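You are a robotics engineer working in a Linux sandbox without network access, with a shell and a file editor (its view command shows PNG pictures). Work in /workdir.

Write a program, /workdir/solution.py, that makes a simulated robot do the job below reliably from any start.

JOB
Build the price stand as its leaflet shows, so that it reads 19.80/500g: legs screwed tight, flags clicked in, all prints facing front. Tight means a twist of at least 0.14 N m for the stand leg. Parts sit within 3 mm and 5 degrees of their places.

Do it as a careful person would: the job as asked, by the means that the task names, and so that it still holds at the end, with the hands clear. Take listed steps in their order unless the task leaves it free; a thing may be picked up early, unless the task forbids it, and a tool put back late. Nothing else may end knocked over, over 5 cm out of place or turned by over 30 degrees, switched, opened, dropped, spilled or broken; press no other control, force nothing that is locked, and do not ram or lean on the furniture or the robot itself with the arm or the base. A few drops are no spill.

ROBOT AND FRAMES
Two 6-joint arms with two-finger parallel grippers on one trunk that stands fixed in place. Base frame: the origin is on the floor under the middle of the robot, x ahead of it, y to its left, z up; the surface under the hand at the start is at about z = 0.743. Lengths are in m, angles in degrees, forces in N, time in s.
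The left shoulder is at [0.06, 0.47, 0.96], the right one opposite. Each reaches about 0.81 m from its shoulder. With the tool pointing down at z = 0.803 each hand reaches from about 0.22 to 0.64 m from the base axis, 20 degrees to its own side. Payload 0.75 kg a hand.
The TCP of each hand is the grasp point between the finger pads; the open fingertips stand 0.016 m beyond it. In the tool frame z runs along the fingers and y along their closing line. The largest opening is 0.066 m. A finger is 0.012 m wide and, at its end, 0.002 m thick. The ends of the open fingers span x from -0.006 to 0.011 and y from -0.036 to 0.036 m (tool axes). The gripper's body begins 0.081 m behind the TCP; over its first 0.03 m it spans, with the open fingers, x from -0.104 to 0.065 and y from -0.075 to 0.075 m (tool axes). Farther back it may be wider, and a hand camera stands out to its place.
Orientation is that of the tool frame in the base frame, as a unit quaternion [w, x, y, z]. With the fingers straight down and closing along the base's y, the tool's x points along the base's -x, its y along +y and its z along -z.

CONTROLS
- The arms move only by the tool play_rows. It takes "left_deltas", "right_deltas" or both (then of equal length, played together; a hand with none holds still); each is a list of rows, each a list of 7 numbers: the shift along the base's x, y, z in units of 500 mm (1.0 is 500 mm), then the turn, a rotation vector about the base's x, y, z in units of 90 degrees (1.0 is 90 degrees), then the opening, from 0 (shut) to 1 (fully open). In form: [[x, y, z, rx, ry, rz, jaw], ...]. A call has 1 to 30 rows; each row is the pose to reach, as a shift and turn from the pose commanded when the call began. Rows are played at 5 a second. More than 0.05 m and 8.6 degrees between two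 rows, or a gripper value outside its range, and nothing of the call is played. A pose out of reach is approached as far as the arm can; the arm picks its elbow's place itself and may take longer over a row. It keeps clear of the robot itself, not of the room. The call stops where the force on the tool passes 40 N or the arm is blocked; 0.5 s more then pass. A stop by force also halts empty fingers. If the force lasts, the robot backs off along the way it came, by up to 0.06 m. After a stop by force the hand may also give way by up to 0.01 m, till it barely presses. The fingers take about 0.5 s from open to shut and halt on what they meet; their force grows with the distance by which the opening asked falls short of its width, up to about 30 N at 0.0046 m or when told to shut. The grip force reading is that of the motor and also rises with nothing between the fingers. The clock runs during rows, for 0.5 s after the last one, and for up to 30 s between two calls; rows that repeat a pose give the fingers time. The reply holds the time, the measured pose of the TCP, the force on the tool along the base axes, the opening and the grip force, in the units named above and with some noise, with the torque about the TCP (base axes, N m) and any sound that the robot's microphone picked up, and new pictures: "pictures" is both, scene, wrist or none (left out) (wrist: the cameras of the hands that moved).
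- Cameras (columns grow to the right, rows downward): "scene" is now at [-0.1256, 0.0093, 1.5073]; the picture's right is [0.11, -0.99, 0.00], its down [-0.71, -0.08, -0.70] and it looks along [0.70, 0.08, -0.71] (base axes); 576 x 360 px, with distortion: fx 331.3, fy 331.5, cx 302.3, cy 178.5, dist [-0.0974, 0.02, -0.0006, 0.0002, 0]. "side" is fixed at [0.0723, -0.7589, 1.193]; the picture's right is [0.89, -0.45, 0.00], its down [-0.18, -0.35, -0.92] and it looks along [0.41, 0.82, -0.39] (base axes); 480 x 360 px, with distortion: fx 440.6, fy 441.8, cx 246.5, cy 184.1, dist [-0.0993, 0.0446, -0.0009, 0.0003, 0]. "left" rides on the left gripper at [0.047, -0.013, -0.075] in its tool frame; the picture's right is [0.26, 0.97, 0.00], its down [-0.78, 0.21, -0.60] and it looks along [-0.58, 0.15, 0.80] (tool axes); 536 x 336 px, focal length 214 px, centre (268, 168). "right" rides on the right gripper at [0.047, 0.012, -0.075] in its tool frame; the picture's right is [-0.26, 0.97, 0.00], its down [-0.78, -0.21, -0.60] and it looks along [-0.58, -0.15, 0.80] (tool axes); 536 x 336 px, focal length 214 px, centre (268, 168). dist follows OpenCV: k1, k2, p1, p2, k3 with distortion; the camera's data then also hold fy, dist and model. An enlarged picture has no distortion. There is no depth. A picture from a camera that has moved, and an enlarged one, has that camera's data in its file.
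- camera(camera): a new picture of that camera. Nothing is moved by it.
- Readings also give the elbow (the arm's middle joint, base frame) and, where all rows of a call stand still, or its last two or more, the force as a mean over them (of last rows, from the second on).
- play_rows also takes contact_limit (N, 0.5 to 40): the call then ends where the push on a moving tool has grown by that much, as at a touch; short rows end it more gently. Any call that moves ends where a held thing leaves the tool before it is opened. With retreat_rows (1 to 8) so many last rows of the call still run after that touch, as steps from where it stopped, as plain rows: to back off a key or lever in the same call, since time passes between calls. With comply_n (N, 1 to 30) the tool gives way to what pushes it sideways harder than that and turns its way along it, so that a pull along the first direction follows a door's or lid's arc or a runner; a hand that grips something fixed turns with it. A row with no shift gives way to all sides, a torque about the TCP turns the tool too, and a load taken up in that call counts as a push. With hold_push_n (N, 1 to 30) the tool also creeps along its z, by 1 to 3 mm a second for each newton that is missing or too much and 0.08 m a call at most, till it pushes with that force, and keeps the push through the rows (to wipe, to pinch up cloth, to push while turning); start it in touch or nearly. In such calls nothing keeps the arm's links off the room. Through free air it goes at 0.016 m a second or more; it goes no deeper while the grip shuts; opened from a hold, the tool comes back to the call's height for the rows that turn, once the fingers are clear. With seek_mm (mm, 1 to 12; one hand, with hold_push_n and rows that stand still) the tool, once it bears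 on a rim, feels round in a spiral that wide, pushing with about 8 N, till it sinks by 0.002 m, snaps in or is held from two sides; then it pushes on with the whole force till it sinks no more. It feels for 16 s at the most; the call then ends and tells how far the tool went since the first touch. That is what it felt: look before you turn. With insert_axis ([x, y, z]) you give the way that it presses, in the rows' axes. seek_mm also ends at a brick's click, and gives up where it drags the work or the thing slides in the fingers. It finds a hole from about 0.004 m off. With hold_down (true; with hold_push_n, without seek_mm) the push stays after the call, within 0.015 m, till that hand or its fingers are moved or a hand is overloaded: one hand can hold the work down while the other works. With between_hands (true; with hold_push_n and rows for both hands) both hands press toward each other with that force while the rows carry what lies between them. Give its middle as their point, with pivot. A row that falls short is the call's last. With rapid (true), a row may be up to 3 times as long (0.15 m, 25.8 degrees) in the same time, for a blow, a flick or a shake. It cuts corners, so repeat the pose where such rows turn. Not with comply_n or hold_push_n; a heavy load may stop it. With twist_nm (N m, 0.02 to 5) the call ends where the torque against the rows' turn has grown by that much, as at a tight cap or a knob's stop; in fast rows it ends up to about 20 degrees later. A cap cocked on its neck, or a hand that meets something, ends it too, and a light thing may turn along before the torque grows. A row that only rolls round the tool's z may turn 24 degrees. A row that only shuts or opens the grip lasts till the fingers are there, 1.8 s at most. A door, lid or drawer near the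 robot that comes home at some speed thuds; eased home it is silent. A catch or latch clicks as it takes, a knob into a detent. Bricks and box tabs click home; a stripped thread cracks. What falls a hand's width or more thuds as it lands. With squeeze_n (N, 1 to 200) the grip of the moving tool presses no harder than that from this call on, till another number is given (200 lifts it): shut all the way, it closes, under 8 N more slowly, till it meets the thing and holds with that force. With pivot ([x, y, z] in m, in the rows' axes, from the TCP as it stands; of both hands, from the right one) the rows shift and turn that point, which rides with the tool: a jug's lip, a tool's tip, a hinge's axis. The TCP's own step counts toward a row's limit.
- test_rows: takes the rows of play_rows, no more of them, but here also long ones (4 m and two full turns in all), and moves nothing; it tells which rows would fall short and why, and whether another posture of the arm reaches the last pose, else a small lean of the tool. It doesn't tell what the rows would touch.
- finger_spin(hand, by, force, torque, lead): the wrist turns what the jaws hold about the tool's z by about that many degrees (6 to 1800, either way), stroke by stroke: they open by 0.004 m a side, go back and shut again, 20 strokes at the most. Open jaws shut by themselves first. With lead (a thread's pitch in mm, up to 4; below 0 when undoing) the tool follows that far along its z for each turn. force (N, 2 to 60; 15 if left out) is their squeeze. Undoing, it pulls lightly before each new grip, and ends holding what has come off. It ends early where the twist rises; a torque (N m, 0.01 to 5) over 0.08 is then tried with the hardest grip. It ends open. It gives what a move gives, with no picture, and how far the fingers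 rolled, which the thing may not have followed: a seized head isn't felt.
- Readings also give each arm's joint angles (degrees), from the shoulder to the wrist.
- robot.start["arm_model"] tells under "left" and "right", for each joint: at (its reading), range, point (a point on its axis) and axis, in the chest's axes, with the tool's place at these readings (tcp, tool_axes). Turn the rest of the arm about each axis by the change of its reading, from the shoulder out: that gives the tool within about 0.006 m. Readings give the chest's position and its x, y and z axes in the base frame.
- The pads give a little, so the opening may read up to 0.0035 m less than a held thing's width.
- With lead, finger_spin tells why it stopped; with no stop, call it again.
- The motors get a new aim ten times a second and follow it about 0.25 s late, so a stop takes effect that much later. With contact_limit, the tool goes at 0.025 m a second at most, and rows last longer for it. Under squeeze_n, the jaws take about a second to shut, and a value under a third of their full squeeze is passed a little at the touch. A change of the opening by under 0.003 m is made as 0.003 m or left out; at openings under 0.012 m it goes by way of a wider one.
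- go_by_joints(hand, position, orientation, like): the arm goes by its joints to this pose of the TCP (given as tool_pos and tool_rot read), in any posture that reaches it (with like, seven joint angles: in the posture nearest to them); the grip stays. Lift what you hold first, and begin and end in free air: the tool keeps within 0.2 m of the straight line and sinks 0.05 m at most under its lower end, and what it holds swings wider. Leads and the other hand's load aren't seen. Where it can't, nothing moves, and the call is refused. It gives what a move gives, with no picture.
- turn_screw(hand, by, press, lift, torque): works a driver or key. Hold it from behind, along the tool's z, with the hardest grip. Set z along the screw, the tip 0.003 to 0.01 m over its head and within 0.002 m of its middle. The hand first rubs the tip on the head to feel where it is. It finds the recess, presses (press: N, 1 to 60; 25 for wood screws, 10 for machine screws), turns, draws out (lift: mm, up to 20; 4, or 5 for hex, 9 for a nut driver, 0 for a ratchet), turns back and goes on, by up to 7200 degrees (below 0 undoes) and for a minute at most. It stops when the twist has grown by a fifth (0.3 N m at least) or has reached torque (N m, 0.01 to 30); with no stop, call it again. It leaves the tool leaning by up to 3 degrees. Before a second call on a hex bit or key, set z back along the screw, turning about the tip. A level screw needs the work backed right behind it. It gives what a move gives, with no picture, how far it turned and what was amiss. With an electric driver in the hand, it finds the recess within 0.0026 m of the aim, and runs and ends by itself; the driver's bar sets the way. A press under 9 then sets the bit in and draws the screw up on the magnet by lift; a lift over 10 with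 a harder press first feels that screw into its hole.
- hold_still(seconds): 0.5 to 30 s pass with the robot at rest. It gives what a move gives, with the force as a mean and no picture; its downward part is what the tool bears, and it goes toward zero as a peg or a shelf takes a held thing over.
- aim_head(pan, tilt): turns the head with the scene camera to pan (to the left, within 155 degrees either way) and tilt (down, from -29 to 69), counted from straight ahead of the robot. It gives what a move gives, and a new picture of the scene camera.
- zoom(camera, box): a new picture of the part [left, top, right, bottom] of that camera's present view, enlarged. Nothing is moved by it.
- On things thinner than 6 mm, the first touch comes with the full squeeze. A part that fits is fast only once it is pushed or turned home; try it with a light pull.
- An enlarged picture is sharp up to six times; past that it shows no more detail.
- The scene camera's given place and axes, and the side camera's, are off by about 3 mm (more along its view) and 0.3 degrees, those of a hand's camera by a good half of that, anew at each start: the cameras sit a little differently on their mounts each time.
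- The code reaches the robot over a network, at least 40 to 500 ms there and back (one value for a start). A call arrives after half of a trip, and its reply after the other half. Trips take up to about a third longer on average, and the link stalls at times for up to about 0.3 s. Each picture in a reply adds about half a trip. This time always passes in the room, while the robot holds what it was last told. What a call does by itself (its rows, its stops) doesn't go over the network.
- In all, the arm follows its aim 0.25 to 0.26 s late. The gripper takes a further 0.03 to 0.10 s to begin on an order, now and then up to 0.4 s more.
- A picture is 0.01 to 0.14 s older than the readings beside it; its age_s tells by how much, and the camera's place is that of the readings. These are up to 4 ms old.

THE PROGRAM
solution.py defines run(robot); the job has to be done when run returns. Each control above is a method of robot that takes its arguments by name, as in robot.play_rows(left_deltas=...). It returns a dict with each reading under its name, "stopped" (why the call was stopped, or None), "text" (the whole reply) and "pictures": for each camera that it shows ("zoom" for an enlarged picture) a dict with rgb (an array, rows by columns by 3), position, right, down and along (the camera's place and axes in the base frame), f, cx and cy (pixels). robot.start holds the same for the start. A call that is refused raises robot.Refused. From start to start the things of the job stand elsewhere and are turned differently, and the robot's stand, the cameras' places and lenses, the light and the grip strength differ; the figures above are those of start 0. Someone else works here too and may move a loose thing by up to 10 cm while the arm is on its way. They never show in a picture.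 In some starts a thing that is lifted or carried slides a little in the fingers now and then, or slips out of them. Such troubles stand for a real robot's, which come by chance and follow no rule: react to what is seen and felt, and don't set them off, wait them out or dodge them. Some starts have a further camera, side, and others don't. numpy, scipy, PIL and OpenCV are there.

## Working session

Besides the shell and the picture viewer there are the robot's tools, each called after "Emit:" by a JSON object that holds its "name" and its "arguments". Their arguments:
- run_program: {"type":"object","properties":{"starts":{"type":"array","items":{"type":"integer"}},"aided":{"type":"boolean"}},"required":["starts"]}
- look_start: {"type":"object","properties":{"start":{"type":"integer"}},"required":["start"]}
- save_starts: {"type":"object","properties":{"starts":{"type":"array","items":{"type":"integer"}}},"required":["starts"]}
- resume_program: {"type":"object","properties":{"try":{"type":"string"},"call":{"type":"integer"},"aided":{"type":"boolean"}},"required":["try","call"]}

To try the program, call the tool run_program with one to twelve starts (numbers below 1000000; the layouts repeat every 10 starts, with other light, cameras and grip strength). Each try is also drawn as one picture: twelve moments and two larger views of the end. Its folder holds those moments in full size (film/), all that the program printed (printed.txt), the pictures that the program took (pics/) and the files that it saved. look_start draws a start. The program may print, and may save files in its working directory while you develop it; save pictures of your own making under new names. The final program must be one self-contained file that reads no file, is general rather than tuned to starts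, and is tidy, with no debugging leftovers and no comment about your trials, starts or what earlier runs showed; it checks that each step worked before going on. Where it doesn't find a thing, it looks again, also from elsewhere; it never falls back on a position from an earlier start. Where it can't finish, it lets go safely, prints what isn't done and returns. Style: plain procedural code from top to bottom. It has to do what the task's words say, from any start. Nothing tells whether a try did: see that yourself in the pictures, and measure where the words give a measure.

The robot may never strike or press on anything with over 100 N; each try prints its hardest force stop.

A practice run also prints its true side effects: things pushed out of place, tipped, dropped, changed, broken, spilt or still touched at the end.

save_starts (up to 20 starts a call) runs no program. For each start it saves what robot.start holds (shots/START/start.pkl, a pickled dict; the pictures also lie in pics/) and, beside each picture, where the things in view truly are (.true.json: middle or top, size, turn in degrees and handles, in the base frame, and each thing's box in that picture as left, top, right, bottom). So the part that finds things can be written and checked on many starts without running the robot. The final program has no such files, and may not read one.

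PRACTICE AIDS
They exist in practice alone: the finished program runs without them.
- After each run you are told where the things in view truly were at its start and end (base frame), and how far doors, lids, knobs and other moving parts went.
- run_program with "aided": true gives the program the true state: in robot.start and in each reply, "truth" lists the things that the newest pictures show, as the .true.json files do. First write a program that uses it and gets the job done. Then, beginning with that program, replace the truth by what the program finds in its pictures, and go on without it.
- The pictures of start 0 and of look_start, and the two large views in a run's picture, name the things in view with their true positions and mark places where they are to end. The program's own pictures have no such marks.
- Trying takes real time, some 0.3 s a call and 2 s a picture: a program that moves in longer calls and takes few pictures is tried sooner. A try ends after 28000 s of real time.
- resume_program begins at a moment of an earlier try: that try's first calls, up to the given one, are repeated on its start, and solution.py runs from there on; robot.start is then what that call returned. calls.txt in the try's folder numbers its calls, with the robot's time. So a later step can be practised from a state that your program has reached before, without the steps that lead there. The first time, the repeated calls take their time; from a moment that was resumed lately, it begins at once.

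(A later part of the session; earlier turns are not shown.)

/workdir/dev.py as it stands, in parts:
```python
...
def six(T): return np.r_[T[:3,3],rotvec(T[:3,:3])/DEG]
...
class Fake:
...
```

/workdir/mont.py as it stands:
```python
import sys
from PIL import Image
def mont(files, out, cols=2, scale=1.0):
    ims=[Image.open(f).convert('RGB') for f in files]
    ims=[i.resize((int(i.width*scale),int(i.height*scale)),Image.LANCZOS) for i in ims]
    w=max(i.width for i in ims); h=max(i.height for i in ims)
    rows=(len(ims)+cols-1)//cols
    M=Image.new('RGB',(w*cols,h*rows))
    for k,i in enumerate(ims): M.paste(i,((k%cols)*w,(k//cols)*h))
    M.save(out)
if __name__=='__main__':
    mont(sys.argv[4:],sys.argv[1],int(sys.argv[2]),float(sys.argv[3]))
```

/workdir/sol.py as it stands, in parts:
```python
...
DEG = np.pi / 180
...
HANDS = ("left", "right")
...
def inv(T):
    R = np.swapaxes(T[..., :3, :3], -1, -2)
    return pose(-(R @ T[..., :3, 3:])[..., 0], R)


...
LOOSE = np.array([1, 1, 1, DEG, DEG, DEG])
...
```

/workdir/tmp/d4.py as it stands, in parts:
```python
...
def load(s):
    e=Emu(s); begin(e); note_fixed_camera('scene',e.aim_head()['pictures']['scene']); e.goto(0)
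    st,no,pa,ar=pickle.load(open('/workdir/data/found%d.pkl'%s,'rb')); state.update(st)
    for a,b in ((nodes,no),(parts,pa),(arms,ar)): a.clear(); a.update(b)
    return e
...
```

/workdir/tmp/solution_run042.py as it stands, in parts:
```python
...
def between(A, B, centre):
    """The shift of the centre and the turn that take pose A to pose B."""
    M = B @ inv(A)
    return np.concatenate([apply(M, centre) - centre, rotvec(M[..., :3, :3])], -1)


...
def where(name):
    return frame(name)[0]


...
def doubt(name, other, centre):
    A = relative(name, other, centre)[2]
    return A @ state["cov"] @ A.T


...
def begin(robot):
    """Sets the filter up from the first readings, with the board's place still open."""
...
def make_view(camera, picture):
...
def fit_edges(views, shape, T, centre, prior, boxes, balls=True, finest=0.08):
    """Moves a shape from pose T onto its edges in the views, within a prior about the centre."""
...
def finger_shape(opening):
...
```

```bash
cd /workdir && cat src/p3.py
```

```text
# ---------------------------------------------------------------------------- room and reach

def gaps(middles, radii, boxes):
    """For each set of balls, its least distance from the boxes, up to 30 mm."""
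    points = middles.reshape(-1, 3)
    radius = np.tile(radii, len(middles))
    low, high = (points.T - radius - 30).copy(), (points.T + radius + 30).copy()
    least = np.full(len(points), 30.0)
    outer = low.min(1), high.max(1)
    for T, half in boxes:
        centre, reach = -T[:3, 3] @ T[:3, :3], half @ np.abs(T[:3, :3])
        a, b = centre - reach, centre + reach
        if (a < outer[1]).all() and (b > outer[0]).all():
            k = np.flatnonzero((low[2] < b[2]) & (low[1] < b[1]) & (high[1] > a[1])
                               & (low[0] < b[0]) & (high[0] > a[0]))
            beyond = np.maximum(np.abs(apply(T, points[k])) - half, 0)
            least[k] = np.minimum(least[k], np.sqrt((beyond ** 2).sum(1)) - radius[k])
    return least.reshape(len(middles), -1).min(1)


BERTH = 2.0


def obstacles(without=()):
    """All that the hands keep off. Small loose parts topple easily and get a wider berth."""
    boxes = placed_boxes(np.eye(4), SURROUNDINGS) + placed_boxes(where("base"), DECK)
    for name in (name for name in parts if name not in without):
        berth = BERTH * (is_loose(name) and name != "rail" and not state["daring"])
        boxes += placed_boxes(where(name), shape_of(name)["boxes"] + np.tile([-berth, berth], 3))
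    return boxes


def part_balls(shape):
    """Balls that cover a shape, for carrying it."""
    balls = []
    for box in shape["boxes"]:
        low, high = box[::2], box[1::2]
        r = max((high - low).min() / 2, (high - low).max() / 30)
        grid = [np.linspace(a + r, b - r, int((b - a) / (1.6 * r)) + 1) if b - a > 2.1 * r
                else [(a + b) / 2] for a, b in zip(low, high)]
        balls += [(x, y, z, 1.2 * r) for x in grid[0] for y in grid[1] for z in grid[2]]
    return np.array(balls)


def tool_balls(hand, opening, load=None):
    """The balls of a hand with a margin round its body, and those of what it carries."""
    balls = hand_balls(hand, opening)
    balls[:, 3] += np.clip((-balls[:, 2] - 20) / 20, 0, 3)
    if load:
        carried = part_balls(shape_of(load))
        carried[:, :3] = apply(nodes[load]["T"], carried[:, :3])
        balls = np.vstack([balls, carried])
    return balls


def clearance(hand, q, balls, boxes, other_arm=True):
    middles, radii = arm_balls(true_links(hand, q), balls)
    least = gaps(middles, radii, boxes)
    if other_arm:
        others, sizes = robot_balls([OTHER[hand]])
        big, near = radii > 5, sizes > 5
        near &= (np.abs(others - middles.mean((0, 1))) < np.ptp(middles, axis=(0, 1)) + 150).all(1)
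        for other, size in zip(others[near], sizes[near]):
            apart = np.linalg.norm(middles[:, big] - other, axis=2) - radii[big] - size - 10
            least = np.minimum(least, apart.min(1))
    return least


def joints_at(hand, T):
    """The joint readings at which the hand truly has this pose."""
    return joints_for(hand, inv(where("base")) @ T) - joint_error(hand)


def tool_at(hand, q):
    return true_links(hand, q)[6]


def stretch(hand, a, b, balls, boxes):
    """Postures along a straight way in joint space, with their travel and clearance."""
    span = np.linalg.norm(balls[:, :2], axis=1).max()
    count = int(np.abs(b - a) @ (600, 600, 450, 220, 260, span) / 7) + 2
    q = np.linspace(a, b, count)
    tips = apply(links(hand, q)[6], [(0, 0, 30), (-100, 0, -110), (0, 70, -85), (0, -70, -85)])
    travel = np.r_[0, np.cumsum(np.linalg.norm(np.diff(tips, axis=0), axis=2).max(1))]
    return q, travel, clearance(hand, q, balls, boxes)


def postures_near(hand, q, count, spread):
    """Random postures that hold the hand higher and nearer to its shoulder."""
    T = tool_at(hand, q)
    inward = unit((apply(where("base"), shoulder(hand)) - T[:3, 3]) * (1, 1, 0))
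    shifts = rng.uniform(15, 230 / (1 + 2 * spread), (count, 1)) * (
        EZ + inward * rng.uniform(0, 1, (count, 1)) ** 2
        + rng.normal(0, 0.25 + spread, (count, 3)) * (1, 1, 0.3))
    leans = rng.normal(0, 8 * DEG * spread, (count, 3))
    postures = joints_at(hand, twist(np.c_[shifts, leans], T[:3, 3]) @ T)
    return postures[joint_room(postures) > -3 * DEG]


def route(hand, goal, balls, boxes):
    """A free way to a posture as a list of stretches, or None. Ways branch out from both ends
    till they can be joined; the room that they must keep grows with the distance from the ends."""
    def free(a, b, first, last):
        q, travel, room = stretch(hand, a, b, balls, boxes)
        need = np.minimum(first + 0.1 * travel, last + 0.1 * (travel[-1] - travel))
        return (q, room, travel[-1]) if (room >= np.minimum(need, margin)).all() else None

    ends = np.array([arms[hand]["q"], goal])
    trees = [[dict(q=q, need=room - 1.5, ways=[], length=0)]
             for q, room in zip(ends, clearance(hand, ends, balls, boxes))]
    for count, spread, margin in ((0, 0, 14), (12, 0, 14), (40, 0, 14), (60, 1, 12), (60, 1, 9),
                                  (60, 0.5, 6)):
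        for tree in trees:
            highest = sorted(tree, key=lambda node: -tool_at(hand, node["q"])[2, 3])
            stems = tree[:1] + highest[:3] * bool(spread)
            for stem in stems:
                for q in postures_near(hand, stem["q"], count // len(stems), spread):
                    way = free(stem["q"], q, stem["need"], 30)
                    if way:
                        tree.append(dict(q=q, need=stem["need"] + 0.1 * way[2],
                                         ways=stem["ways"] + [way], length=stem["length"] + way[2]))
        pairs = sorted(((a, b) for a in trees[0] for b in trees[1]),
                       key=lambda pair: pair[0]["length"] + pair[1]["length"])
        for a, b in pairs[::1 + len(pairs) // 60]:
            across = free(a["q"], b["q"], a["need"], b["need"])
            if across:
                back = [(q[::-1], room[::-1]) for q, room, _ in b["ways"][::-1]]
                return [way[:2] for way in a["ways"] + [across]] + back
    return None


# ---------------------------------------------------------------------------- moving
# The servos are soft and have friction, so each command leads its posture by the expected
# sag and drag, and a move ends with the command where the joints do not creep.

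SAG = np.array([0, -0.162, -0.15, -0.7, -0.05, -1.8]) * DEG
DRAG = np.array([0.15, 0.2, 0.25, 0.12, 0.1, 0.1]) * DEG
LOAD_DRAG = np.array([0, 0.085, 0.03, 0, 0, 0]) * DEG
STIFFNESS = np.array([43, 265, 227, 10, 37, 10.4])


def command_for(hand, q, direction=0.0, force=np.zeros(3)):
    """The commanded tool pose that holds a posture, drags it along or pushes with a force."""
    frames = links(hand, q)
    torque = weight_torques(hand, frames)
    push = joint_torques(hand, frames, [(5, frames[6][:3, 3], force @ where("base")[:3, :3])])
    drag = DRAG + LOAD_DRAG * np.abs(torque)
    return links(hand, q + SAG * torque + direction * drag + push / STIFFNESS)[6]


def stance(hand):
    """The posture that a hand was last sent to, or after a touch the one that it reads."""
    return arms[hand]["q"] if arms[hand]["aim"] is None else arms[hand]["aim"]


def commands_along(hand, postures, force=np.zeros(3)):
    direction, commands = np.zeros(6), []
    for before, q in zip([stance(hand), *postures], postures):
        direction = np.clip(direction + (q - before) / (0.05 * DEG), -1, 1)
        commands.append(command_for(hand, q, direction, force))
    return commands


def take_command(hand):
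    """Gives a hand a known command where it stands; after a stop the command is not known."""
    robot, arm = state["robot"], arms[hand]
    arm["command"] = T = command_for(hand, stance(hand))
    orientation = np.roll(Rotation.from_matrix(T[:3, :3]).as_quat(), 1)
    try:
        note(robot.go_by_joints(hand=hand, position=(T[:3, 3] / 1000).tolist(),
                                orientation=orientation.tolist(),
                                like=list(state["reply"][hand + "_joint angles"])))
    except robot.Refused:
        pass


def send(commands, **options):
    """Plays each hand's commanded poses as rows. Returns why the robot stopped, or None."""
    for hand in commands:
        if arms[hand]["command"] is None:
            take_command(hand)
    hands, queue = list(commands), list(np.stack(list(commands.values()), 1))
    while queue:
        rows, first = [], np.array([arms[hand]["command"] for hand in hands])
        last = first
        while queue and len(rows) < 30 and angle(inv(first) @ last).max() < 150 * DEG:
            d = np.array([between(A, B, A[:3, 3]) for A, B in zip(last, queue[0])])
            part = (np.linalg.norm(d.reshape(-1, 2, 3), axis=2) / (48, 8.3 * DEG)).max()
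            last = queue.pop(0) if part <= 1 else twist(d / np.ceil(part), last[:, :3, 3]) @ last
            rows.append([np.r_[between(A, B, A[:3, 3]) / np.repeat([500, 90 * DEG], 3),
                               arms[hand]["jaw"] / FULL_OPENING].tolist()
                         for hand, A, B in zip(hands, first, last)])
        deltas = {hand + "_deltas": list(own) for hand, own in zip(hands, zip(*rows))}
        reply = note(state["robot"].play_rows(**deltas, pictures="none", **options))
        for hand, T in zip(hands, last):
            arms[hand]["command"] = T
        if reply["stopped"] or "out of reach" in reply["text"]:
            for hand in HANDS:
                arms[hand].update(command=None, aim=None)
            state["knocks"] += "force on the tool" in reply["text"] or "blocked" in reply["text"]
            return reply["stopped"] or "out of reach"
    return None


def follow(hand, postures, free=True):
    """Goes through postures, one a row, and comes to rest. Free means that nothing is touched."""
    commands = commands_along(hand, postures)
    stopped = send({hand: commands + commands[-1:] * 3 + [command_for(hand, postures[-1])]})
    arms[hand]["aim"] = postures[-1] if free and not stopped else None
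    return not stopped


def travel(hand, T):
    """Moves a hand to a pose by a free way, slowly where room is scarce."""
    arm, goal = arms[hand], joints_at(hand, T)
    if joint_room(goal) < -3 * DEG:
        return False
    balls = tool_balls(hand, arm["opening"] if arm["held"] else arm["jaw"], arm["held"])
    boxes = obstacles([arm["held"]])
    ways = route(hand, goal, balls, boxes)
    if ways is None and clearance(hand, arm["q"][None], balls, boxes)[0] < 2:
        slide(hand, up(LIFT) @ where(hand))
        ways = route(hand, goal, balls, boxes)
    if ways is None:
        return False
    postures = []
    for q, room in ways:
        T = links(hand, q)[6]
        shift = np.linalg.norm(np.diff(T[:, :3, 3], axis=0), axis=1)
        pace = np.clip(room[1:] * 1.5 - 3, 8, 42)
        rows = np.r_[0, np.cumsum(np.maximum(shift / pace, angle(inv(T[:-1]) @ T[1:]) / (7 * DEG)))]
        steps = np.linspace(0, rows[-1], int(rows[-1]) + 2)[1:]
        part = np.interp(steps, rows, np.linspace(0, 1, len(q)))
        postures += list(q[0] + part[:, None] * (q[-1] - q[0]))
    arm["trim"] = np.zeros(6)
    return follow(hand, np.array(postures))


def trimmed(hand, T):
    """The postures to send a hand to, so that it truly comes to these poses."""
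    return joints_at(hand, twist(arms[hand]["trim"], T[..., :3, 3]) @ T)


def slide(hand, T, pace=6.0, free=True, hop=0.0):
    """Moves a hand straight to a pose, allowing for how far it has fallen short of late.
    With a hop it rises on the way, so that it arrives from above."""
    arm, here, start = arms[hand], where(hand), tool_at(hand, stance(hand))
    if arm["aim"] is not None:
        miss = np.clip(between(here, start, here[:3, 3]), -6 * LOOSE, 6 * LOOSE)
        arm["trim"] = 0.4 * arm["trim"] + 0.6 * miss
    d = between(start, twist(arm["trim"], T[:3, 3]) @ T, start[:3, 3])
    length = max(np.linalg.norm(d[:3]), np.linalg.norm(d[3:]) / (0.8 * DEG)) + 4 * hop
    share = np.linspace(0, 1, int(length / pace) + 2)[1:]
    way = up(hop * np.sin(np.pi * share)) @ twist(np.outer(share, d), start[:3, 3]) @ start
    postures = joints_at(hand, way)
    return joint_room(postures).min() > -5 * DEG and follow(hand, postures, free)


def advance(hand, T):
    """Slides a hand to a pose. False if it cannot, or if its fingers have run into something."""
    if slide(hand, T) and (inv(T) @ where(hand))[2, 3] > -8:
        return True
    arms[hand]["aim"] = None
    return False


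def miss_of(hand, T):
    return np.linalg.norm(where(hand)[:3, 3] - T[:3, 3])


def set_jaw(hand, opening):
    arms[hand]["jaw"] = float(np.clip(opening, 0, FULL_OPENING))
    send({hand: [command_for(hand, stance(hand))] * 3})


def park(hand):
    """Takes a hand to its own side, out of the other's way and of the head's view."""
    spot = where("base") @ pose((270, 430 * SIDE[hand], 1090)) @ turn(EY, 180 * DEG)
    return miss_of(hand, spot) < 20 or travel(hand, spot)


def make_room(hand):
    if not arms[OTHER[hand]]["held"]:
        park(OTHER[hand])
```

```bash
cd /workdir && python3 mont.py tmp/a.png 2 0.95 runs/044_start219/ov/0200_left.jpg runs/044_start219/ov/0203_left.jpg runs/044_start219/ov/0077_left.jpg runs/044_start219/ov/0128_left.jpg
```

```text
(no output)
```

View /workdir/tmp/a.png

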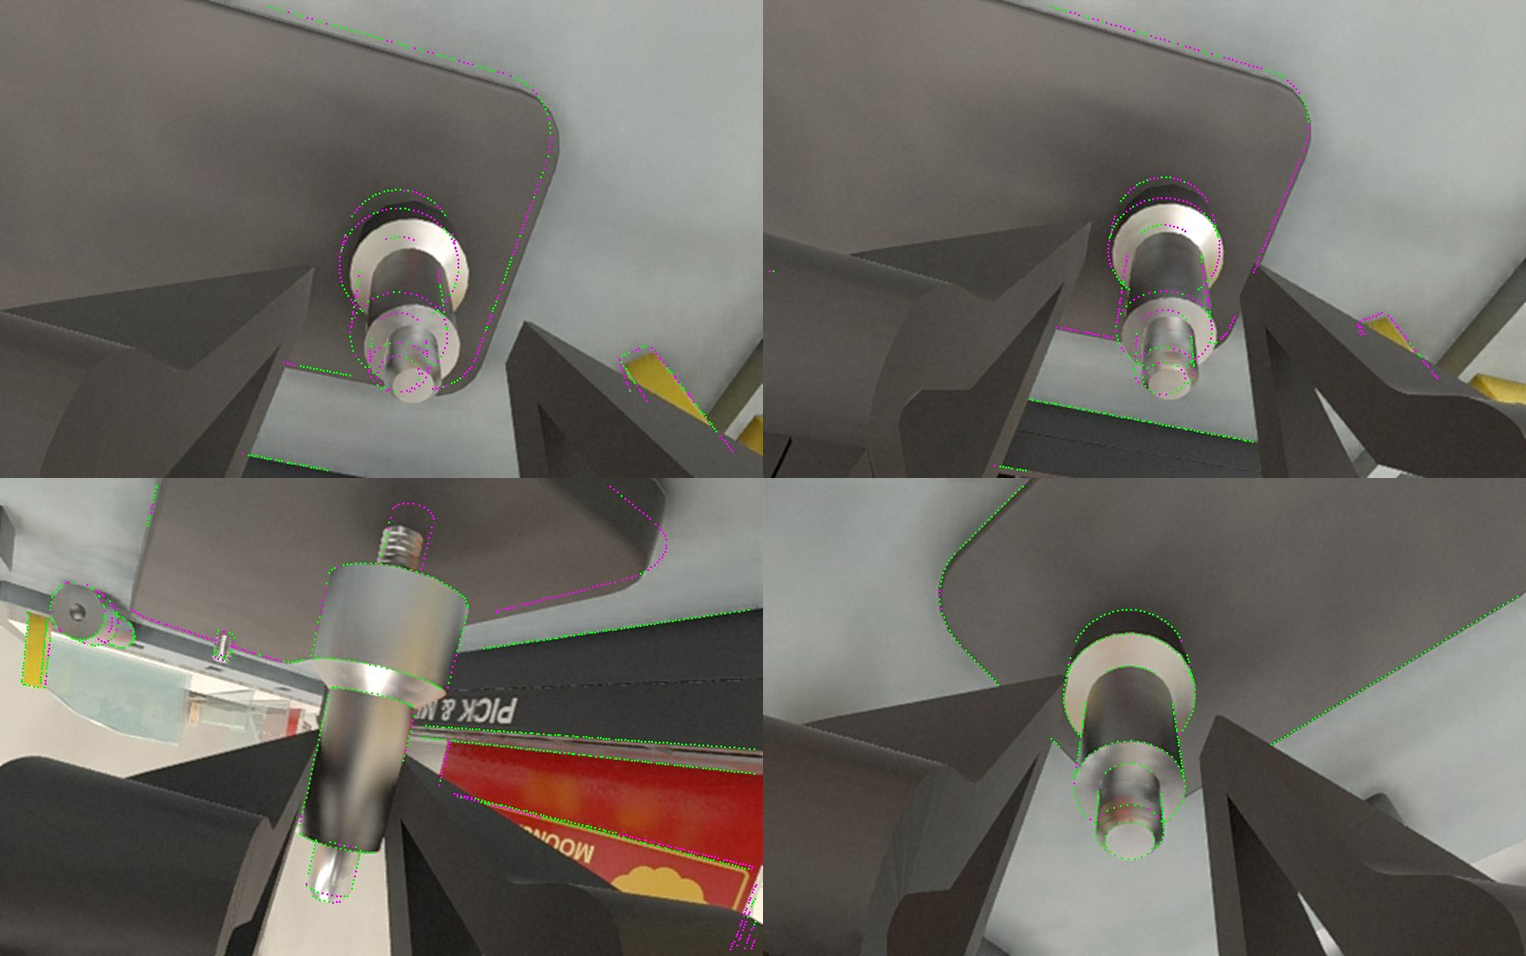

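```bash
cd /workdir && cat > tmp/r1.py <<'E'
import sys; sys.path.insert(0,'/workdir')
from dev import *
run,hand=sys.argv[1],sys.argv[2]; lo,hi=int(sys.argv[3]),int(sys.argv[4]); step=int(sys.argv[5]) if len(sys.argv)>5 else 1
k=0
for f in sorted(glob.glob('/workdir/runs/%s/ov/*.pkl'%run)):
    n=int(f[-8:-4])
    if lo<=n<=hi:
        cov,no,pa,ar,v,last=pickle.load(open(f,'rb'))
        if v['camera']!=hand+' camera': continue
        k+=1
        if k%step: continue
        j=no[hand+' joints']; c=no[hand+' camera']
        print(n,'J',j['T']/DEG,'sd',np.sqrt(np.diag(cov)[j['at']])/DEG,'cam',six(c['T']).round(1),'sd',(np.sqrt(np.diag(cov)[c['at']])/LOOSE).round(1)[:4],'base',six(no['base']['T']).round(1)[[0,1,2,5]])
E
./py tmp/r1.py 044_start219 left 0 135; ./py tmp/r1.py 044_start219 left 135 961 8; sed -n 1,50p runs/044_start219/log.txt | cut -c1-200
```

```text
36 J [0. 0. 0. 0. 0. 0.] sd [0.8 0.5 0.5 2.  2.  2.5] cam [ 47.3 -11.2 -73.  -31.3 -23.9  72.5] sd [0.4 0.4 0.4 0.2] base [-454.1  -88.1 -754.3   -0. ]
45 J [ 0.38 -0.58 -0.32 -0.26 -0.54 -0.2 ] sd [0.27 0.33 0.42 0.29 0.46 0.45] cam [ 47.3 -11.2 -73.  -31.3 -23.9  72.5] sd [0.4 0.4 0.4 0.2] base [-459.   -88.9 -752.    -0.1]
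48 J [ 0.38 -0.58 -0.45 -0.31 -0.53 -0.41] sd [0.21 0.27 0.37 0.26 0.35 0.37] cam [ 47.3 -11.3 -73.1 -31.4 -23.9  72.5] sd [0.4 0.4 0.4 0.2] base [-459.4  -91.1 -752.3    0.1]
51 J [ 0.31 -0.51 -0.24 -0.34 -0.7  -0.55] sd [0.2  0.26 0.35 0.25 0.33 0.35] cam [ 47.3 -11.3 -73.1 -31.4 -23.9  72.5] sd [0.4 0.4 0.4 0.2] base [-459.5  -91.9 -750.6    0.1]
54 J [ 0.3  -0.53 -0.28 -0.34 -0.66 -0.58] sd [0.19 0.26 0.34 0.25 0.33 0.34] cam [ 47.3 -11.3 -73.1 -31.4 -23.9  72.5] sd [0.4 0.4 0.4 0.2] base [-459.5  -92.1 -750.9    0.1]
58 J [ 0.31 -0.57 -0.22 -0.35 -0.64 -0.56] sd [0.19 0.25 0.34 0.25 0.32 0.34] cam [ 47.3 -11.2 -73.  -31.3 -23.9  72.5] sd [0.4 0.4 0.3 0.2] base [-459.3  -91.7 -750.9    0.1]
63 J [ 0.29 -0.61 -0.01 -0.49 -0.98 -0.68] sd [0.19 0.25 0.32 0.24 0.31 0.33] cam [ 47.2 -11.2 -73.4 -31.1 -23.8  72.5] sd [0.4 0.4 0.3 0.2] base [-459.3  -92.8 -750.4    0.1]
66 J [ 0.44 -0.9   0.97 -1.02 -2.25 -0.64] sd [0.16 0.25 0.25 0.12 0.12 0.31] cam [ 46.7 -10.7 -74.5 -30.4 -23.6  72.5] sd [0.3 0.3 0.3 0.1] base [-459.2  -93.4 -747.9    0.1]
70 J [ 0.42 -0.93  0.98 -0.99 -2.15 -0.72] sd [0.16 0.24 0.24 0.1  0.08 0.29] cam [ 46.9 -10.8 -74.7 -30.4 -23.6  72.5] sd [0.3 0.2 0.3 0.1] base [-458.9  -93.4 -748.7    0.1]
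73 J [ 0.4  -0.98  1.09 -0.93 -2.11 -0.72] sd [0.15 0.24 0.24 0.09 0.08 0.28] cam [ 47.3 -10.8 -74.9 -30.5 -23.8  72.5] sd [0.3 0.2 0.3 0.1] base [-458.6  -93.1 -749.4    0. ]
77 J [ 0.4  -1.01  1.15 -0.89 -2.11 -0.72] sd [0.15 0.24 0.24 0.09 0.07 0.28] cam [ 47.5 -10.9 -75.1 -30.6 -23.8  72.5] sd [0.3 0.2 0.3 0.1] base [-458.6  -92.8 -749.7    0. ]
80 J [ 0.4  -1.03  1.18 -0.87 -2.11 -0.73] sd [0.15 0.24 0.24 0.09 0.07 0.28] cam [ 47.6 -10.9 -75.2 -30.6 -23.8  72.5] sd [0.3 0.2 0.3 0.1] base [-458.6  -92.7 -750.     0. ]
83 J [ 0.4  -1.06  1.22 -0.84 -2.11 -0.74] sd [0.15 0.24 0.24 0.09 0.07 0.28] cam [ 47.7 -10.9 -75.3 -30.7 -23.8  72.5] sd [0.3 0.2 0.3 0.1] base [-458.5  -92.6 -750.2    0. ]
86 J [ 0.39 -1.07  1.25 -0.82 -2.11 -0.74] sd [0.15 0.24 0.24 0.09 0.07 0.28] cam [ 47.8 -11.  -75.4 -30.7 -23.8  72.5] sd [0.3 0.2 0.3 0.1] base [-458.5  -92.4 -750.4    0. ]
90 J [ 0.4  -1.1   1.26 -0.81 -2.11 -0.73] sd [0.15 0.24 0.24 0.08 0.07 0.28] cam [ 47.8 -11.  -75.4 -30.7 -23.8  72.5] sd [0.3 0.2 0.3 0.1] base [-458.5  -92.3 -750.5    0. ]
93 J [ 0.41 -1.09  1.27 -0.79 -2.13 -0.72] sd [0.15 0.24 0.23 0.08 0.06 0.28] cam [ 47.8 -11.  -75.5 -30.7 -23.8  72.5] sd [0.3 0.2 0.3 0.1] base [-458.6  -92.1 -750.5    0. ]
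96 J [ 0.42 -1.08  1.24 -0.79 -2.12 -0.72] sd [0.15 0.24 0.23 0.08 0.06 0.28] cam [ 47.9 -11.  -75.5 -30.7 -23.9  72.5] sd [0.3 0.2 0.3 0.1] base [-458.5  -91.9 -750.6    0. ]
99 J [ 0.42 -1.08  1.24 -0.78 -2.1  -0.73] sd [0.15 0.24 0.23 0.08 0.06 0.28] cam [ 47.9 -11.  -75.6 -30.7 -23.9  72.5] sd [0.3 0.2 0.3 0.1] base [-458.5  -91.7 -750.8    0. ]
103 J [ 0.42 -1.1   1.26 -0.77 -2.1  -0.73] sd [0.15 0.24 0.23 0.08 0.06 0.28] cam [ 48.  -11.  -75.6 -30.7 -23.9  72.5] sd [0.3 0.2 0.3 0.1] base [-458.5  -91.7 -750.9    0. ]
108 J [ 0.42 -1.09  1.25 -0.77 -2.11 -0.73] sd [0.15 0.24 0.23 0.08 0.06 0.28] cam [ 48.  -11.  -75.6 -30.7 -23.9  72.5] sd [0.3 0.2 0.3 0.1] base [-458.5  -91.6 -750.9   -0. ]
116 J [ 0.43 -1.15  1.35 -0.72 -2.1  -0.71] sd [0.15 0.24 0.22 0.08 0.07 0.28] cam [ 48.2 -11.1 -75.8 -30.8 -23.9  72.5] sd [0.3 0.2 0.2 0.1] base [-458.6  -91.6 -751.4   -0. ]
119 J [ 0.15 -1.17  1.44 -0.91 -2.1  -0.82] sd [0.13 0.21 0.2  0.07 0.07 0.26] cam [ 48.4 -11.1 -75.8 -30.8 -24.   72.5] sd [0.2 0.2 0.2 0.1] base [-458.3  -93.8 -750.6    0. ]
128 J [ 0.09 -1.18  1.48 -0.93 -2.09 -0.86] sd [0.13 0.21 0.2  0.08 0.08 0.26] cam [ 48.4 -11.1 -75.7 -30.8 -24.1  72.4] sd [0.2 0.2 0.2 0.1] base [-458.1  -94.2 -750.4    0. ]
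203 J [-0.06 -1.01  1.39 -0.88 -2.06 -0.96] sd [0.13 0.2  0.2  0.09 0.1  0.27] cam [ 48.6 -11.2 -75.8 -30.9 -24.1  72.4] sd [0.2 0.1 0.2 0.1] base [-458.1  -94.8 -749.7    0. ]
305 J [-0.03 -0.49  0.98 -0.84 -1.85 -0.83] sd [0.09 0.15 0.17 0.09 0.1  0.27] cam [ 48.7 -11.5 -75.9 -30.9 -24.1  72.5] sd [0.2 0.1 0.2 0. ] base [-458.9  -92.2 -749.1   -0.1]
366 J [ 0.02 -0.38  0.8  -0.8  -1.68 -0.69] sd [0.08 0.14 0.17 0.09 0.1  0.27] cam [ 48.7 -11.7 -75.9 -30.9 -24.1  72.5] sd [0.2 0.1 0.2 0. ] base [-459.1  -91.6 -748.8   -0.1]
405 J [-0.   -0.29  0.63 -0.78 -1.56 -0.66] sd [0.07 0.14 0.16 0.09 0.1  0.26] cam [ 48.8 -11.7 -75.9 -30.9 -24.1  72.5] sd [0.2 0.1 0.2 0. ] base [-459.1  -91.6 -748.6   -0.1]
440 J [-0.01 -0.17  0.43 -0.78 -1.5  -0.7 ] sd [0.07 0.12 0.14 0.08 0.1  0.26] cam [ 48.8 -11.8 -75.9 -30.9 -24.1  72.5] sd [0.2 0.1 0.2 0. ] base [-459.6  -91.8 -748.    -0.1]
473 J [ 0.2   0.07  0.11 -0.75 -1.4  -0.51] sd [0.07 0.11 0.13 0.06 0.08 0.25] cam [ 49.  -12.  -76.2 -30.9 -24.1  72.5] sd [0.2 0.1 0.2 0. ] base [-459.5  -89.5 -748.1   -0.2]
505 J [ 0.23  0.06  0.11 -0.63 -1.44 -0.5 ] sd [0.06 0.11 0.12 0.06 0.08 0.25] cam [ 49.  -12.1 -76.3 -30.9 -24.1  72.5] sd [0.2 0.1 0.2 0. ] base [-459.2  -89.1 -748.2   -0.2]
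614 J [ 0.35 -0.04  0.22 -0.6  -1.45 -0.46] sd [0.05 0.09 0.11 0.05 0.07 0.24] cam [ 49.1 -12.2 -76.4 -30.9 -24.1  72.6] sd [0.2 0.1 0.1 0. ] base [-458.6  -89.3 -748.8   -0.1]
645 J [ 0.26 -0.15  0.34 -0.71 -1.47 -0.42] sd [0.04 0.08 0.1  0.05 0.07 0.24] cam [ 49.2 -12.3 -76.6 -30.9 -24.1  72.6] sd [0.2 0.1 0.1 0. ] base [-458.7  -89.1 -749.    -0.1]
729 J [ 0.29 -0.18  0.29 -0.64 -1.41 -0.45] sd [0.04 0.08 0.1  0.05 0.07 0.24] cam [ 49.2 -12.3 -76.6 -30.9 -24.1  72.6] sd [0.2 0.1 0.1 0. ] base [-458.6  -88.3 -749.5   -0.1]
761 J [ 0.18 -0.06  0.26 -0.73 -1.48 -0.48] sd [0.04 0.07 0.09 0.05 0.06 0.24] cam [ 49.2 -12.4 -76.7 -30.9 -24.1  72.6] sd [0.2 0.1 0.1 0. ] base [-458.8  -88.4 -749.1   -0.1]
790 J [ 0.13 -0.01  0.28 -0.78 -1.5  -0.52] sd [0.03 0.07 0.08 0.05 0.06 0.24] cam [ 49.2 -12.5 -76.8 -30.9 -24.1  72.6] sd [0.2 0.1 0.1 0. ] base [-459.1  -88.4 -749.    -0.1]
824 J [ 0.21 -0.07  0.35 -0.67 -1.53 -0.52] sd [0.04 0.07 0.07 0.04 0.06 0.24] cam [ 49.2 -12.5 -76.8 -30.9 -24.2  72.6] sd [0.2 0.1 0.1 0. ] base [-459.2  -88.4 -748.9   -0.1]
887 J [ 0.29 -0.07  0.37 -0.61 -1.53 -0.49] sd [0.04 0.07 0.07 0.05 0.06 0.24] cam [ 49.2 -12.5 -76.9 -30.9 -24.2  72.7] sd [0.2 0.1 0.1 0. ] base [-459.1  -88.5 -748.9   -0. ]
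  move 7 left 7 miss [ 0.1  0.1 -1. ] open 66.1  trim [0. 0. 0.] 
  move 8 right 10 miss [0.4 0.3 1.8] open 66.1  trim [0. 0. 0.] 
# 14 t=12 survey
  look 17 scene board 0.81
## 18 t=12 adopt {kind=card rest=board mark=1.59}
## 19 t=12 adopt {kind=star rest=board mark=1.91}
## 20 t=12 adopt {kind=round rest=board mark=1.97}
## 21 t=12 adopt {kind=rail rest=lying mark=1.70}
## 22 t=12 adopt {kind=foot rest=lying mark=1.77}
## 23 t=12 adopt {kind=tile16 rest=board mark=1.87}
## 24 t=12 adopt {kind=tile44 rest=board mark=1.86}
## 25 t=12 adopt {kind=tile30 rest=board mark=1.70}
## 26 t=12 adopt {kind=tile30 rest=board mark=1.69}
## 27 t=12 adopt {kind=tile30 rest=board mark=1.85}
## 28 t=12 adopt {kind=tile30 rest=lying mark=1.88}
## 29 t=12 adopt {kind=tile30 rest=lying mark=1.82}
## 30 t=12 adopt {kind=tile30 rest=lying mark=1.76}
## 31 t=12 adopt {kind=tile30 rest=lying mark=1.90}
## 32 t=12 adopt {kind=tile30 rest=lying mark=1.87}
## 33 t=12 adopt {kind=leg rest=lying mark=1.59}
## 34 t=12 adopt {kind=leg rest=lying mark=1.25}
  move 35 left 7 miss [0.1 1.2 0.6] open 0.0  trim [0. 0. 0.] 
  look 36 left board 0.96 rail 0.75 foot 0.98 card 0.73 leg_0 0.63 tile44 0.95 tile30_1 1.00 tile30_3 0.88
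  move 37 left 7 miss [ 2.3 -0.6 -1.2] open 0.0  trim [0. 0. 0.] 
  move 38 right 11 miss [-0.3  2.2  0.6] open 0.0  trim [0. 0. 0.] 
  look 39 right board 0.83 rail 0.88 foot 0.93 card 0.63 leg_1 0.86 tile30_2 0.93
# 39 survey -> None cpu 33
PROGRESS ready True 59.0
   part card board [140.2  -0.1   1.    0.   -0.2  -0. ]  
   part star board [-125.    60.    16.5    0.    -0.1    0. ]  
   part round board [-125.   -60.    16.7    0.    -0.2   -0. ]  
   part rail board [80.   0.1 -0.6  0.3  0.1  0.3]  
   part foot board [-24.7  -0.1   0.    0.    0.    0. ]  
   part tile16 board [ 116.2 -225.    29.1    0.     0.1   -0.3]  point
   part tile44 board [  0.1 225.2  29.   -0.    0.   -0.2]  weight
   part tile30 0 board [116.1 225.2  29.1  -0.1   0.   -0. ]  seven
   part tile30 1 board [-58.  225.2  29.   -0.   -0.1  -0.2]  three
   part tile30 2 board [-116.  -225.2   28.9    0.1    0.    -0. ]  five
   part tile30 3 board [  0.3 172.3  27.9  -0.3  -0.4 132. ]  one
   part tile30 4 board [ 80.3 179.4  28.2   0.1  -0.9  31. ]  eight
   part tile30 5 board [-148.  -205.4   28.2   -1.     0.   159.1]  yuan
   part tile30 6 board [-156.9 -126.    27.8   -0.1   -0.3   38.6]  nine
   part tile30 7 board [-152.7 -249.2   27.7   -1.     0.3  170.8]  zero
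   part leg 0 board [-131.8  169.2   15.    11.2   95.4  -10. ]  
   part leg 1 board [ -89.8 -137.4   13.1   52.5   80.7  -50.7]  
CHECKPOINT ready 39
# 39 t=59 fit left leg
## 39 t=59 plan leg 0 [-24.7  79.9  17.5   0.    0.    0. ]
## 39 plan -> {hand=left tool=[ -89.9  159.3   18.9  -16.8 -143.2   -5.4] width=18 cost=4.71 target=[-24.7  79.9  17.5   0.    0.    0. ] final=True} cpu 0
## 39 t=59 grip leg 0 {hand=left tool=[ -89.9  159.3   18.9  -16.8 -143.2   -5.4] width=18 cost=4.71 target=[-24.7  79.9  17.5   0.    0.    0. ] final=True} <function carry_out.<locals>.<lambda> at 0
```

```bash
cd /workdir && cat > tmp/r2.py <<'E'
import sys; sys.path.insert(0,'/workdir')
from dev import *
import os
for d in sorted(sum((glob.glob('/workdir/runs/%s_*'%r) for r in sys.argv[1:]),[])):
    fs=sorted(glob.glob(d+'/ov/*.pkl'))
    a=pickle.load(open(fs[0],'rb')); b=pickle.load(open(fs[-1],'rb')); row=[]
    for h in HANDS:
        A,B=a[1][h+' camera']['T'],b[1][h+' camera']['T']
        row.append('%s first %s drift %s J %s'%(h[0],A[:3,3].round(1),between(A,B,A[:3,3]).__truediv__(LOOSE).round(1),(b[1][h+' joints']['T']/DEG).round(1)))
    print(d[-12:],*row,sep='\n    ' if 0 else ' ')
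E
./py tmp/r2.py 028 033 037 044 | sed 's/  */ /g; s/\[ /[/g'
```

```text
028_start144 l first [46.9 -13.1 -74.9] drift [-0.4 0.1 0.7 -0. 0.1 0. ] J [0.3 0.7 0.1 -1.8 0.1 0.1] r first [47.8 13.7 -77.5] drift [-0.4 -0.2 0.4 -0. 0.1 0. ] J [-0.9 0. 0.4 3. -0.7 -0.8]
028_start145 l first [46.2 -14.7 -78.9] drift [0.3 0.2 -0.3 0. -0.2 0.1] J [-1.6 -0.9 1. 4.8 -2.4 -0.1] r first [48.3 12.9 -76.5] drift [-0.2 -0.1 0.4 0. -0. 0. ] J [-0.4 -0.1 -0. 0.5 -1.6 2.8]
028_start149 l first [48.7 -13.7 -76.9] drift [-0.1 0.2 0.7 0.1 -0.1 -0. ] J [0.3 0.2 0.3 -0.7 -1.6 -0.8] r first [46.1 12.7 -77.4] drift [-0.1 -0. 0.9 0.1 -0.2 0.1] J [0.4 0.5 -0.2 -1. -1.1 3. ]
028_start150 l first [45.5 -13. -72.9] drift [-0.4 0.2 0.6 0. 0.1 0. ] J [0.7 0.6 0. -1.2 -1.7 -3.2] r first [46.5 12.2 -78.2] drift [-0.1 0.1 0.6 0.1 -0. -0. ] J [0.6 0.3 0.4 -2.4 -0.7 1. ]
028_start153 l first [49.9 -11.8 -76.3] drift [-0.1 0.2 0.7 0. -0.1 -0. ] J [0.7 0.2 0.2 -1.7 0.3 0.8] r first [46.8 12.2 -75.8] drift [-0.1 -0. -0.2 0.1 0.1 -0. ] J [-1.2 -0.1 0. 2.7 1.9 -3.2]
028_start156 l first [48. -14.3 -76.7] drift [-0.4 0.3 0.2 -0. 0.1 -0. ] J [0.3 -0.2 0.7 -2.7 0.9 3.9] r first [46.3 12.1 -74.4] drift [-0.1 -0.2 0.6 -0.1 -0.1 0. ] J [0.6 0.4 -0.7 0.2 -0.4 -0.7]
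028_start158 l first [47.1 -14.2 -76.3] drift [-0.2 0.2 0.8 0. -0.1 -0. ] J [0.8 -0.1 0.3 0.1 -3.2 1.9] r first [45.6 11.9 -75.5] drift [-0. -0.1 0.2 0.1 -0. -0. ] J [-1.4 -0.2 0.3 0.9 1.2 -4.4]
028_start168 l first [47.2 -11.4 -77.4] drift [-0.2 0.3 0.7 0.1 -0.1 0. ] J [0.8 0. 0.2 0.1 -3.1 2.2] r first [49.7 12.3 -78.7] drift [-0.4 -0.5 0.3 -0.2 0.1 -0. ] J [-1.4 -0.2 0.4 0.8 1.2 -4.6]
033_start161 l first [46.9 -13.9 -75.9] drift [-0.2 0.1 0.4 -0.1 0. -0. ] J [-0.8 0. 0.2 -0.1 1.2 -2.2] r first [50.5 13.9 -78.3] drift [-0.3 -0.2 -0.2 -0.2 0.2 0.1] J [0.6 -0. -0.1 0.7 -2. 1.8]
033_start162 l first [46. -12.6 -75.2] drift [-0. 0.2 0.4 0.1 -0.1 -0.1] J [-0.2 -0.2 0.2 0.9 -0.1 4.5] r first [49.2 11.8 -77.5] drift [0.1 0. 0.1 0. -0.1 -0. ] J [-0.8 -0.7 0.7 1.8 0.1 -1.5]
033_start163 l first [46. -11.1 -76.9] drift [-0.5 -0. 0.8 0. 0.2 0. ] J [0.7 0.4 0.1 -1.7 0.3 0.9] r first [46.3 11.9 -72.8] drift [2.2 1.7 -4.4 -0. -0. -0.1] J [-1.3 -0.3 0.3 2.7 1.7 -3.3]
033_start164 l first [45.9 -11.7 -75.3] drift [-0.1 0.3 0.3 0.2 0.1 0. ] J [0.2 0.7 0. -1.7 0.1 0. ] r first [45.1 11.1 -75.9] drift [-0.4 -0.2 0.3 -0.1 0.2 0. ] J [-0.9 0.2 0.3 3. -0.7 -0.8]
033_start165 l first [48.2 -14.7 -78.9] drift [0.1 0.3 -0.8 0.2 0.1 0. ] J [-1.6 -0.9 0.9 4.7 -2.4 0.1] r first [48.1 13.1 -76.2] drift [-0. -0. 0.1 -0.1 0. 0.1] J [-0.4 -0.1 -0. 0.5 -1.6 3. ]
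033_start166 l first [47.1 -11.4 -76. ] drift [-0.3 0.4 0.3 0.2 0.1 -0.1] J [0.3 -0.1 0.7 -2.6 0.9 3.8] r first [45.6 12.5 -74.9] drift [0.1 -0.1 0.5 0.1 -0.1 -0. ] J [0.6 0.4 -0.7 0.2 -0.4 -0.6]
033_start169 l first [49.3 -12.3 -79. ] drift [0.1 0.1 0.7 -0. -0.2 0. ] J [0.3 0.2 0.2 -0.7 -1.6 -0.8] r first [46.5 12.4 -76.6] drift [-0.2 0. 0.9 0.1 -0. 0.1] J [0.3 0.4 -0.2 -1. -1.1 3. ]
033_start178 l first [46.4 -12.5 -80. ] drift [0.1 -0. 0.8 -0.1 -0.3 -0. ] J [0.8 -0.1 0.5 0.1 -3.2 2.2] r first [47.6 13.8 -74.6] drift [-0.4 -0.5 0.6 -0.2 0. -0.1] J [-1.3 -0.2 0.5 0.9 1.2 -4.6]
037_start167 l first [49.5 -13.2 -76.6] drift [-0.2 -0. 1. -0.2 -0. 0. ] J [1.6 0.7 -0. -4. -0.9 -1.2] r first [49. 14.3 -76.3] drift [0.1 -0.4 0.5 -0.2 -0.1 0. ] J [-0.4 0.2 0.4 0.6 0. 1.6]
037_start170 l first [44.7 -11.7 -75.6] drift [-0.2 0.2 0.6 0. 0. 0. ] J [0.7 0.4 0.2 -1.1 -1.8 -3. ] r first [45.6 10.2 -75.5] drift [0.1 0.1 0.5 0.1 -0.2 0. ] J [0.6 0.3 0.3 -2.4 -0.6 1.1]
037_start171 l first [47.5 -12.6 -76. ] drift [-0.5 0.2 0.6 0.1 0.1 -0. ] J [-0.8 0. 0.1 -0.1 1.3 -2. ] r first [48.8 11.3 -73.6] drift [-0.3 0.2 -0.2 0.2 0.2 0. ] J [0.5 -0. -0.1 0.6 -2. 2. ]
037_start173 l first [47.5 -14.2 -78.3] drift [-0.4 0.1 0.3 0. 0.2 -0. ] J [0.7 0.3 -0.1 -1.7 0.4 0.7] r first [48.1 13.6 -74.7] drift [-0.5 -0.3 -0.1 -0.1 0.3 -0. ] J [-1.2 -0.1 0.2 2.5 1.8 -3.3]
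037_start175 l first [46.6 -13.6 -77. ] drift [0.2 0.6 -0. 0.3 -0.1 -0. ] J [-1.6 -0.7 0.8 4.7 -2.4 0.2] r first [46.9 13.9 -77. ] drift [0. -0.3 0.2 -0.1 -0.1 0. ] J [-0.4 -0. 0. 0.5 -1.7 2.7]
037_start176 l first [46.7 -14.1 -76.3] drift [-0.4 0.2 0.5 -0. 0.1 -0. ] J [0.2 -0.2 0.6 -2.6 1. 3.7] r first [46.6 11.4 -77.7] drift [-0. 0. 0.3 0.1 -0. 0. ] J [0.6 0.3 -0.7 0.2 -0.5 -0.5]
037_start188 l first [47.1 -15. -77.1] drift [0. 0.2 0.8 0.1 -0.2 -0.1] J [0.8 -0.1 0.2 0.1 -3.2 2.2] r first [49.7 11.3 -77.5] drift [-0.2 0.1 0.1 0.2 0.1 -0. ] J [-1.4 -0.2 0.5 0.9 1.2 -4.5]
037_start198 l first [47.3 -11.6 -76.8] drift [-0.3 0.4 0.3 0.2 0.1 -0. ] J [0.8 -0.2 0.3 0. -3.2 2.2] r first [50. 12.5 -78.5] drift [-0.1 -0.1 0.9 0.1 -0.1 -0. ] J [-1.4 -0.2 0.4 0.9 1.2 -4.7]
044_start218 l first [46.5 -12.9 -75.6] drift [-0.1 0.3 0.5 0.1 -0.1 -0. ] J [0.8 -0.1 0.3 0.1 -3.2 2.1] r first [48.6 13.6 -78. ] drift [-0.3 -0.1 0.4 0.1 0. -0. ] J [-1.4 -0.2 0.4 0.9 1.2 -4.7]
044_start219 l first [47.3 -11.2 -73. ] drift [1.9 -1.4 -3.9 0.4 0.1 0.3] J [0.3 -0.1 0.4 -0.6 -1.5 -0.5] r first [49.3 12.6 -81.7] drift [-0.4 0.1 0.7 0.1 0.1 0.1] J [0.3 0.6 -0.2 -1. -1.1 2.8]
```

```bash
cd /workdir; head -8 runs/044_start219/calls.txt; ls runs/044_start219/pics | head -14 | tr '\n' ' '; cat runs/044_start219/pics/000_left.json; echo; cat runs/044_start219/pics/00[1-3]_zoom.json; python3 mont.py tmp/a.png 2 1.3 $(ls runs/044_start219/pics/*_zoom.png | head -2) $(ls runs/033_start163/pics/*_zoom.png | head -2)
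```

```text
1 0.8 s go_by_joints
2 2.0 s play_rows
3 2.1 s zoom
4 3.1 s go_by_joints
5 4.3 s play_rows
6 4.4 s zoom
7 7.4 s play_rows
8 10.8 s play_rows
000_left.json 000_left.png 000_right.json 000_right.png 000_scene.json 000_scene.png 000_side.json 000_side.png 003_zoom.json 003_zoom.png 006_zoom.json 006_zoom.png 010_scene.json 010_scene.png {"position": [0.315, 0.1964, 1.1109], "right": [-0.2533, 0.9673, 0.0129], "down": [0.7831, 0.1971, 0.5899], "along": [0.5681, 0.1596, -0.8074], "f": 214.5, "cx": 268.0, "cy": 168.0, "age_s": 0.084}
{"position": [0.3149, 0.1963, 1.1112], "right": [-0.2534, 0.9673, 0.013], "down": [0.7838, 0.1974, 0.5888], "along": [0.567, 0.1594, -0.8082], "f": 308.0, "cx": 284.5, "cy": 152.2, "age_s": 0.092}
```

View /workdir/tmp/a.png

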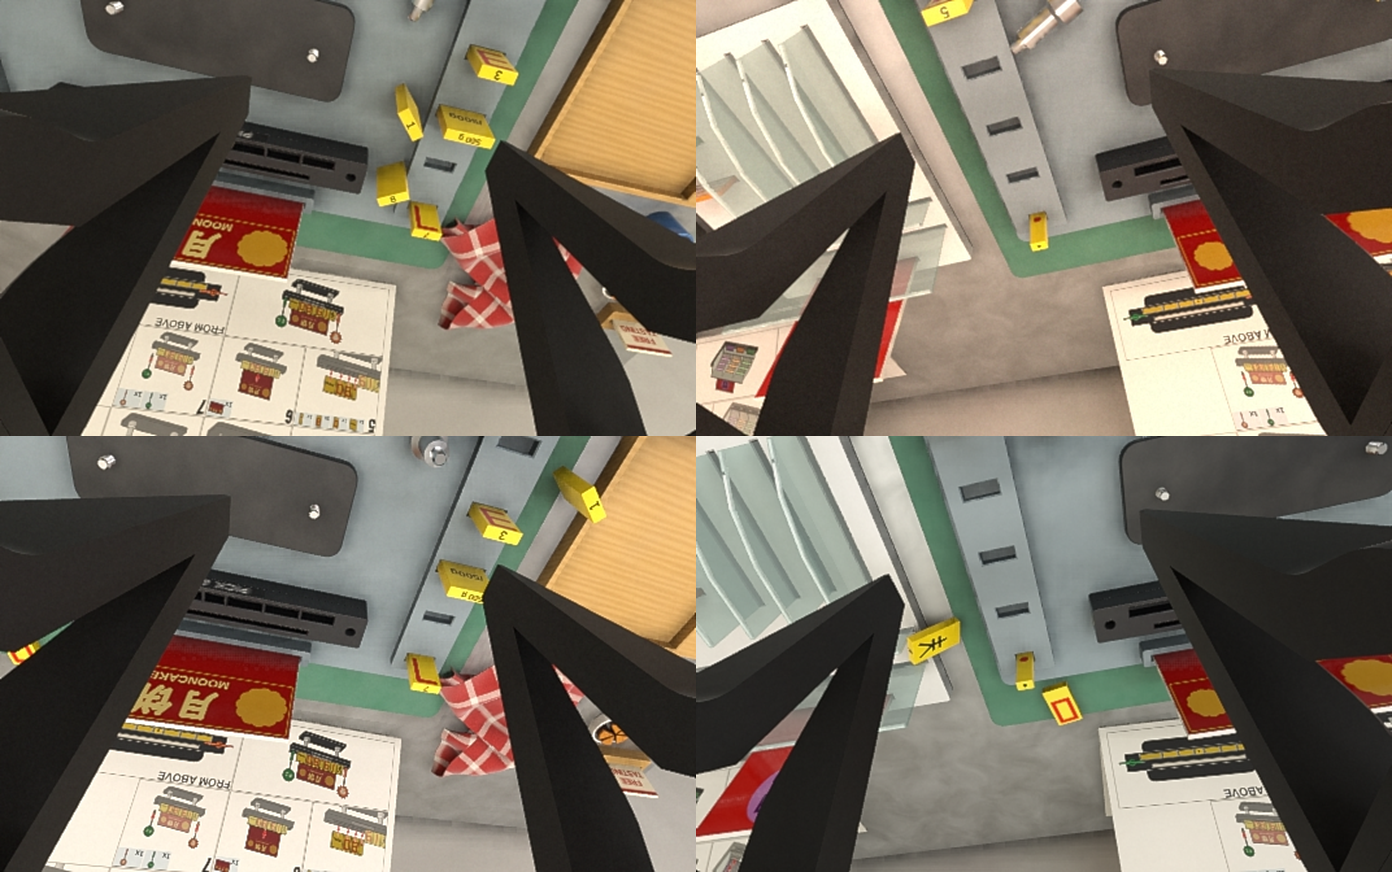

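```bash
cd /workdir && cat > tmp/r3.py <<'E'
import sys; sys.path.insert(0,'/workdir')
from dev import *
start=pickle.load(open('/workdir/shots/0/start.pkl','rb'))
runs=sorted(sum((glob.glob('/workdir/runs/%s_*'%r) for r in ('028','032','033','037','042','043')),[]))
bad=0;tot=0
for d in runs:
    for hand,f in zip(HANDS,sorted(glob.glob(d+'/pics/00?_zoom.json'))):
        j=json.load(open(f)); pic=dict(j,rgb=cv2.imread(f[:-4]+'png')[...,::-1].copy()); res=[]
        begin(Fake(start)); cam=hand+' camera'; view=make_view(cam,pic); T=where(hand); shape=finger_shape(66.1)
        for s in range(12):
            fit=fit_edges([view],shape,T,T[:3,3],doubt(hand,cam,T[:3,3]),[],False)
            res.append(np.r_[(inv(fit['T'])@view['T'])[:3,3],fit['support'],fit['surprise']])
        res=np.array(res); best=res[res[:,3].argmax()]; off=np.linalg.norm(res[:,:3]-best[:3],axis=1)>1
        tot+=len(res); bad+=off.sum()
        if off.any() or best[3]<0.9: print(d[-12:],hand,'best',best,'off %d'%off.sum(),res[off][:2])
print(bad,tot)
E
time ./py tmp/r3.py
```

```text
032_start147 right best [ 50.7   15.05 -78.75   0.99   5.28] off 1 [[ 48.83  11.69 -72.43   0.91   9.47]]
032_start151 right best [ 49.05  13.02 -80.96   0.97   7.35] off 2 [[ 46.38  10.62 -74.44   0.74   1.44]
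 [ 46.38  10.62 -74.44   0.74   1.43]]
033_start163 right best [ 48.66  15.25 -80.36   0.99   6.39] off 4 [[ 46.64  11.26 -73.06   0.94  15.72]
 [ 46.63  11.26 -73.06   0.93  15.72]]
042_start203 left best [ 48.63 -14.96 -80.33   0.99   6.45] off 4 [[ 46.58 -10.94 -72.89   0.91  18.81]
 [ 46.59 -10.95 -72.89   0.91  18.81]]
043_start219 left best [ 47.24 -10.33 -73.08   0.91  14.96] off 6 [[ 46.6  -11.88 -74.31   0.81   0.9 ]
 [ 46.59 -11.89 -74.32   0.82   0.94]]
043_start219 right best [ 49.34  12.71 -81.72   0.99   8.32] off 7 [[ 47.06   8.7  -73.77   0.92  18.34]
 [ 46.52  10.08 -74.84   0.72   1.58]]
24 1152
real	0m45.873s
user	0m46.394s
sys	0m2.866s
```

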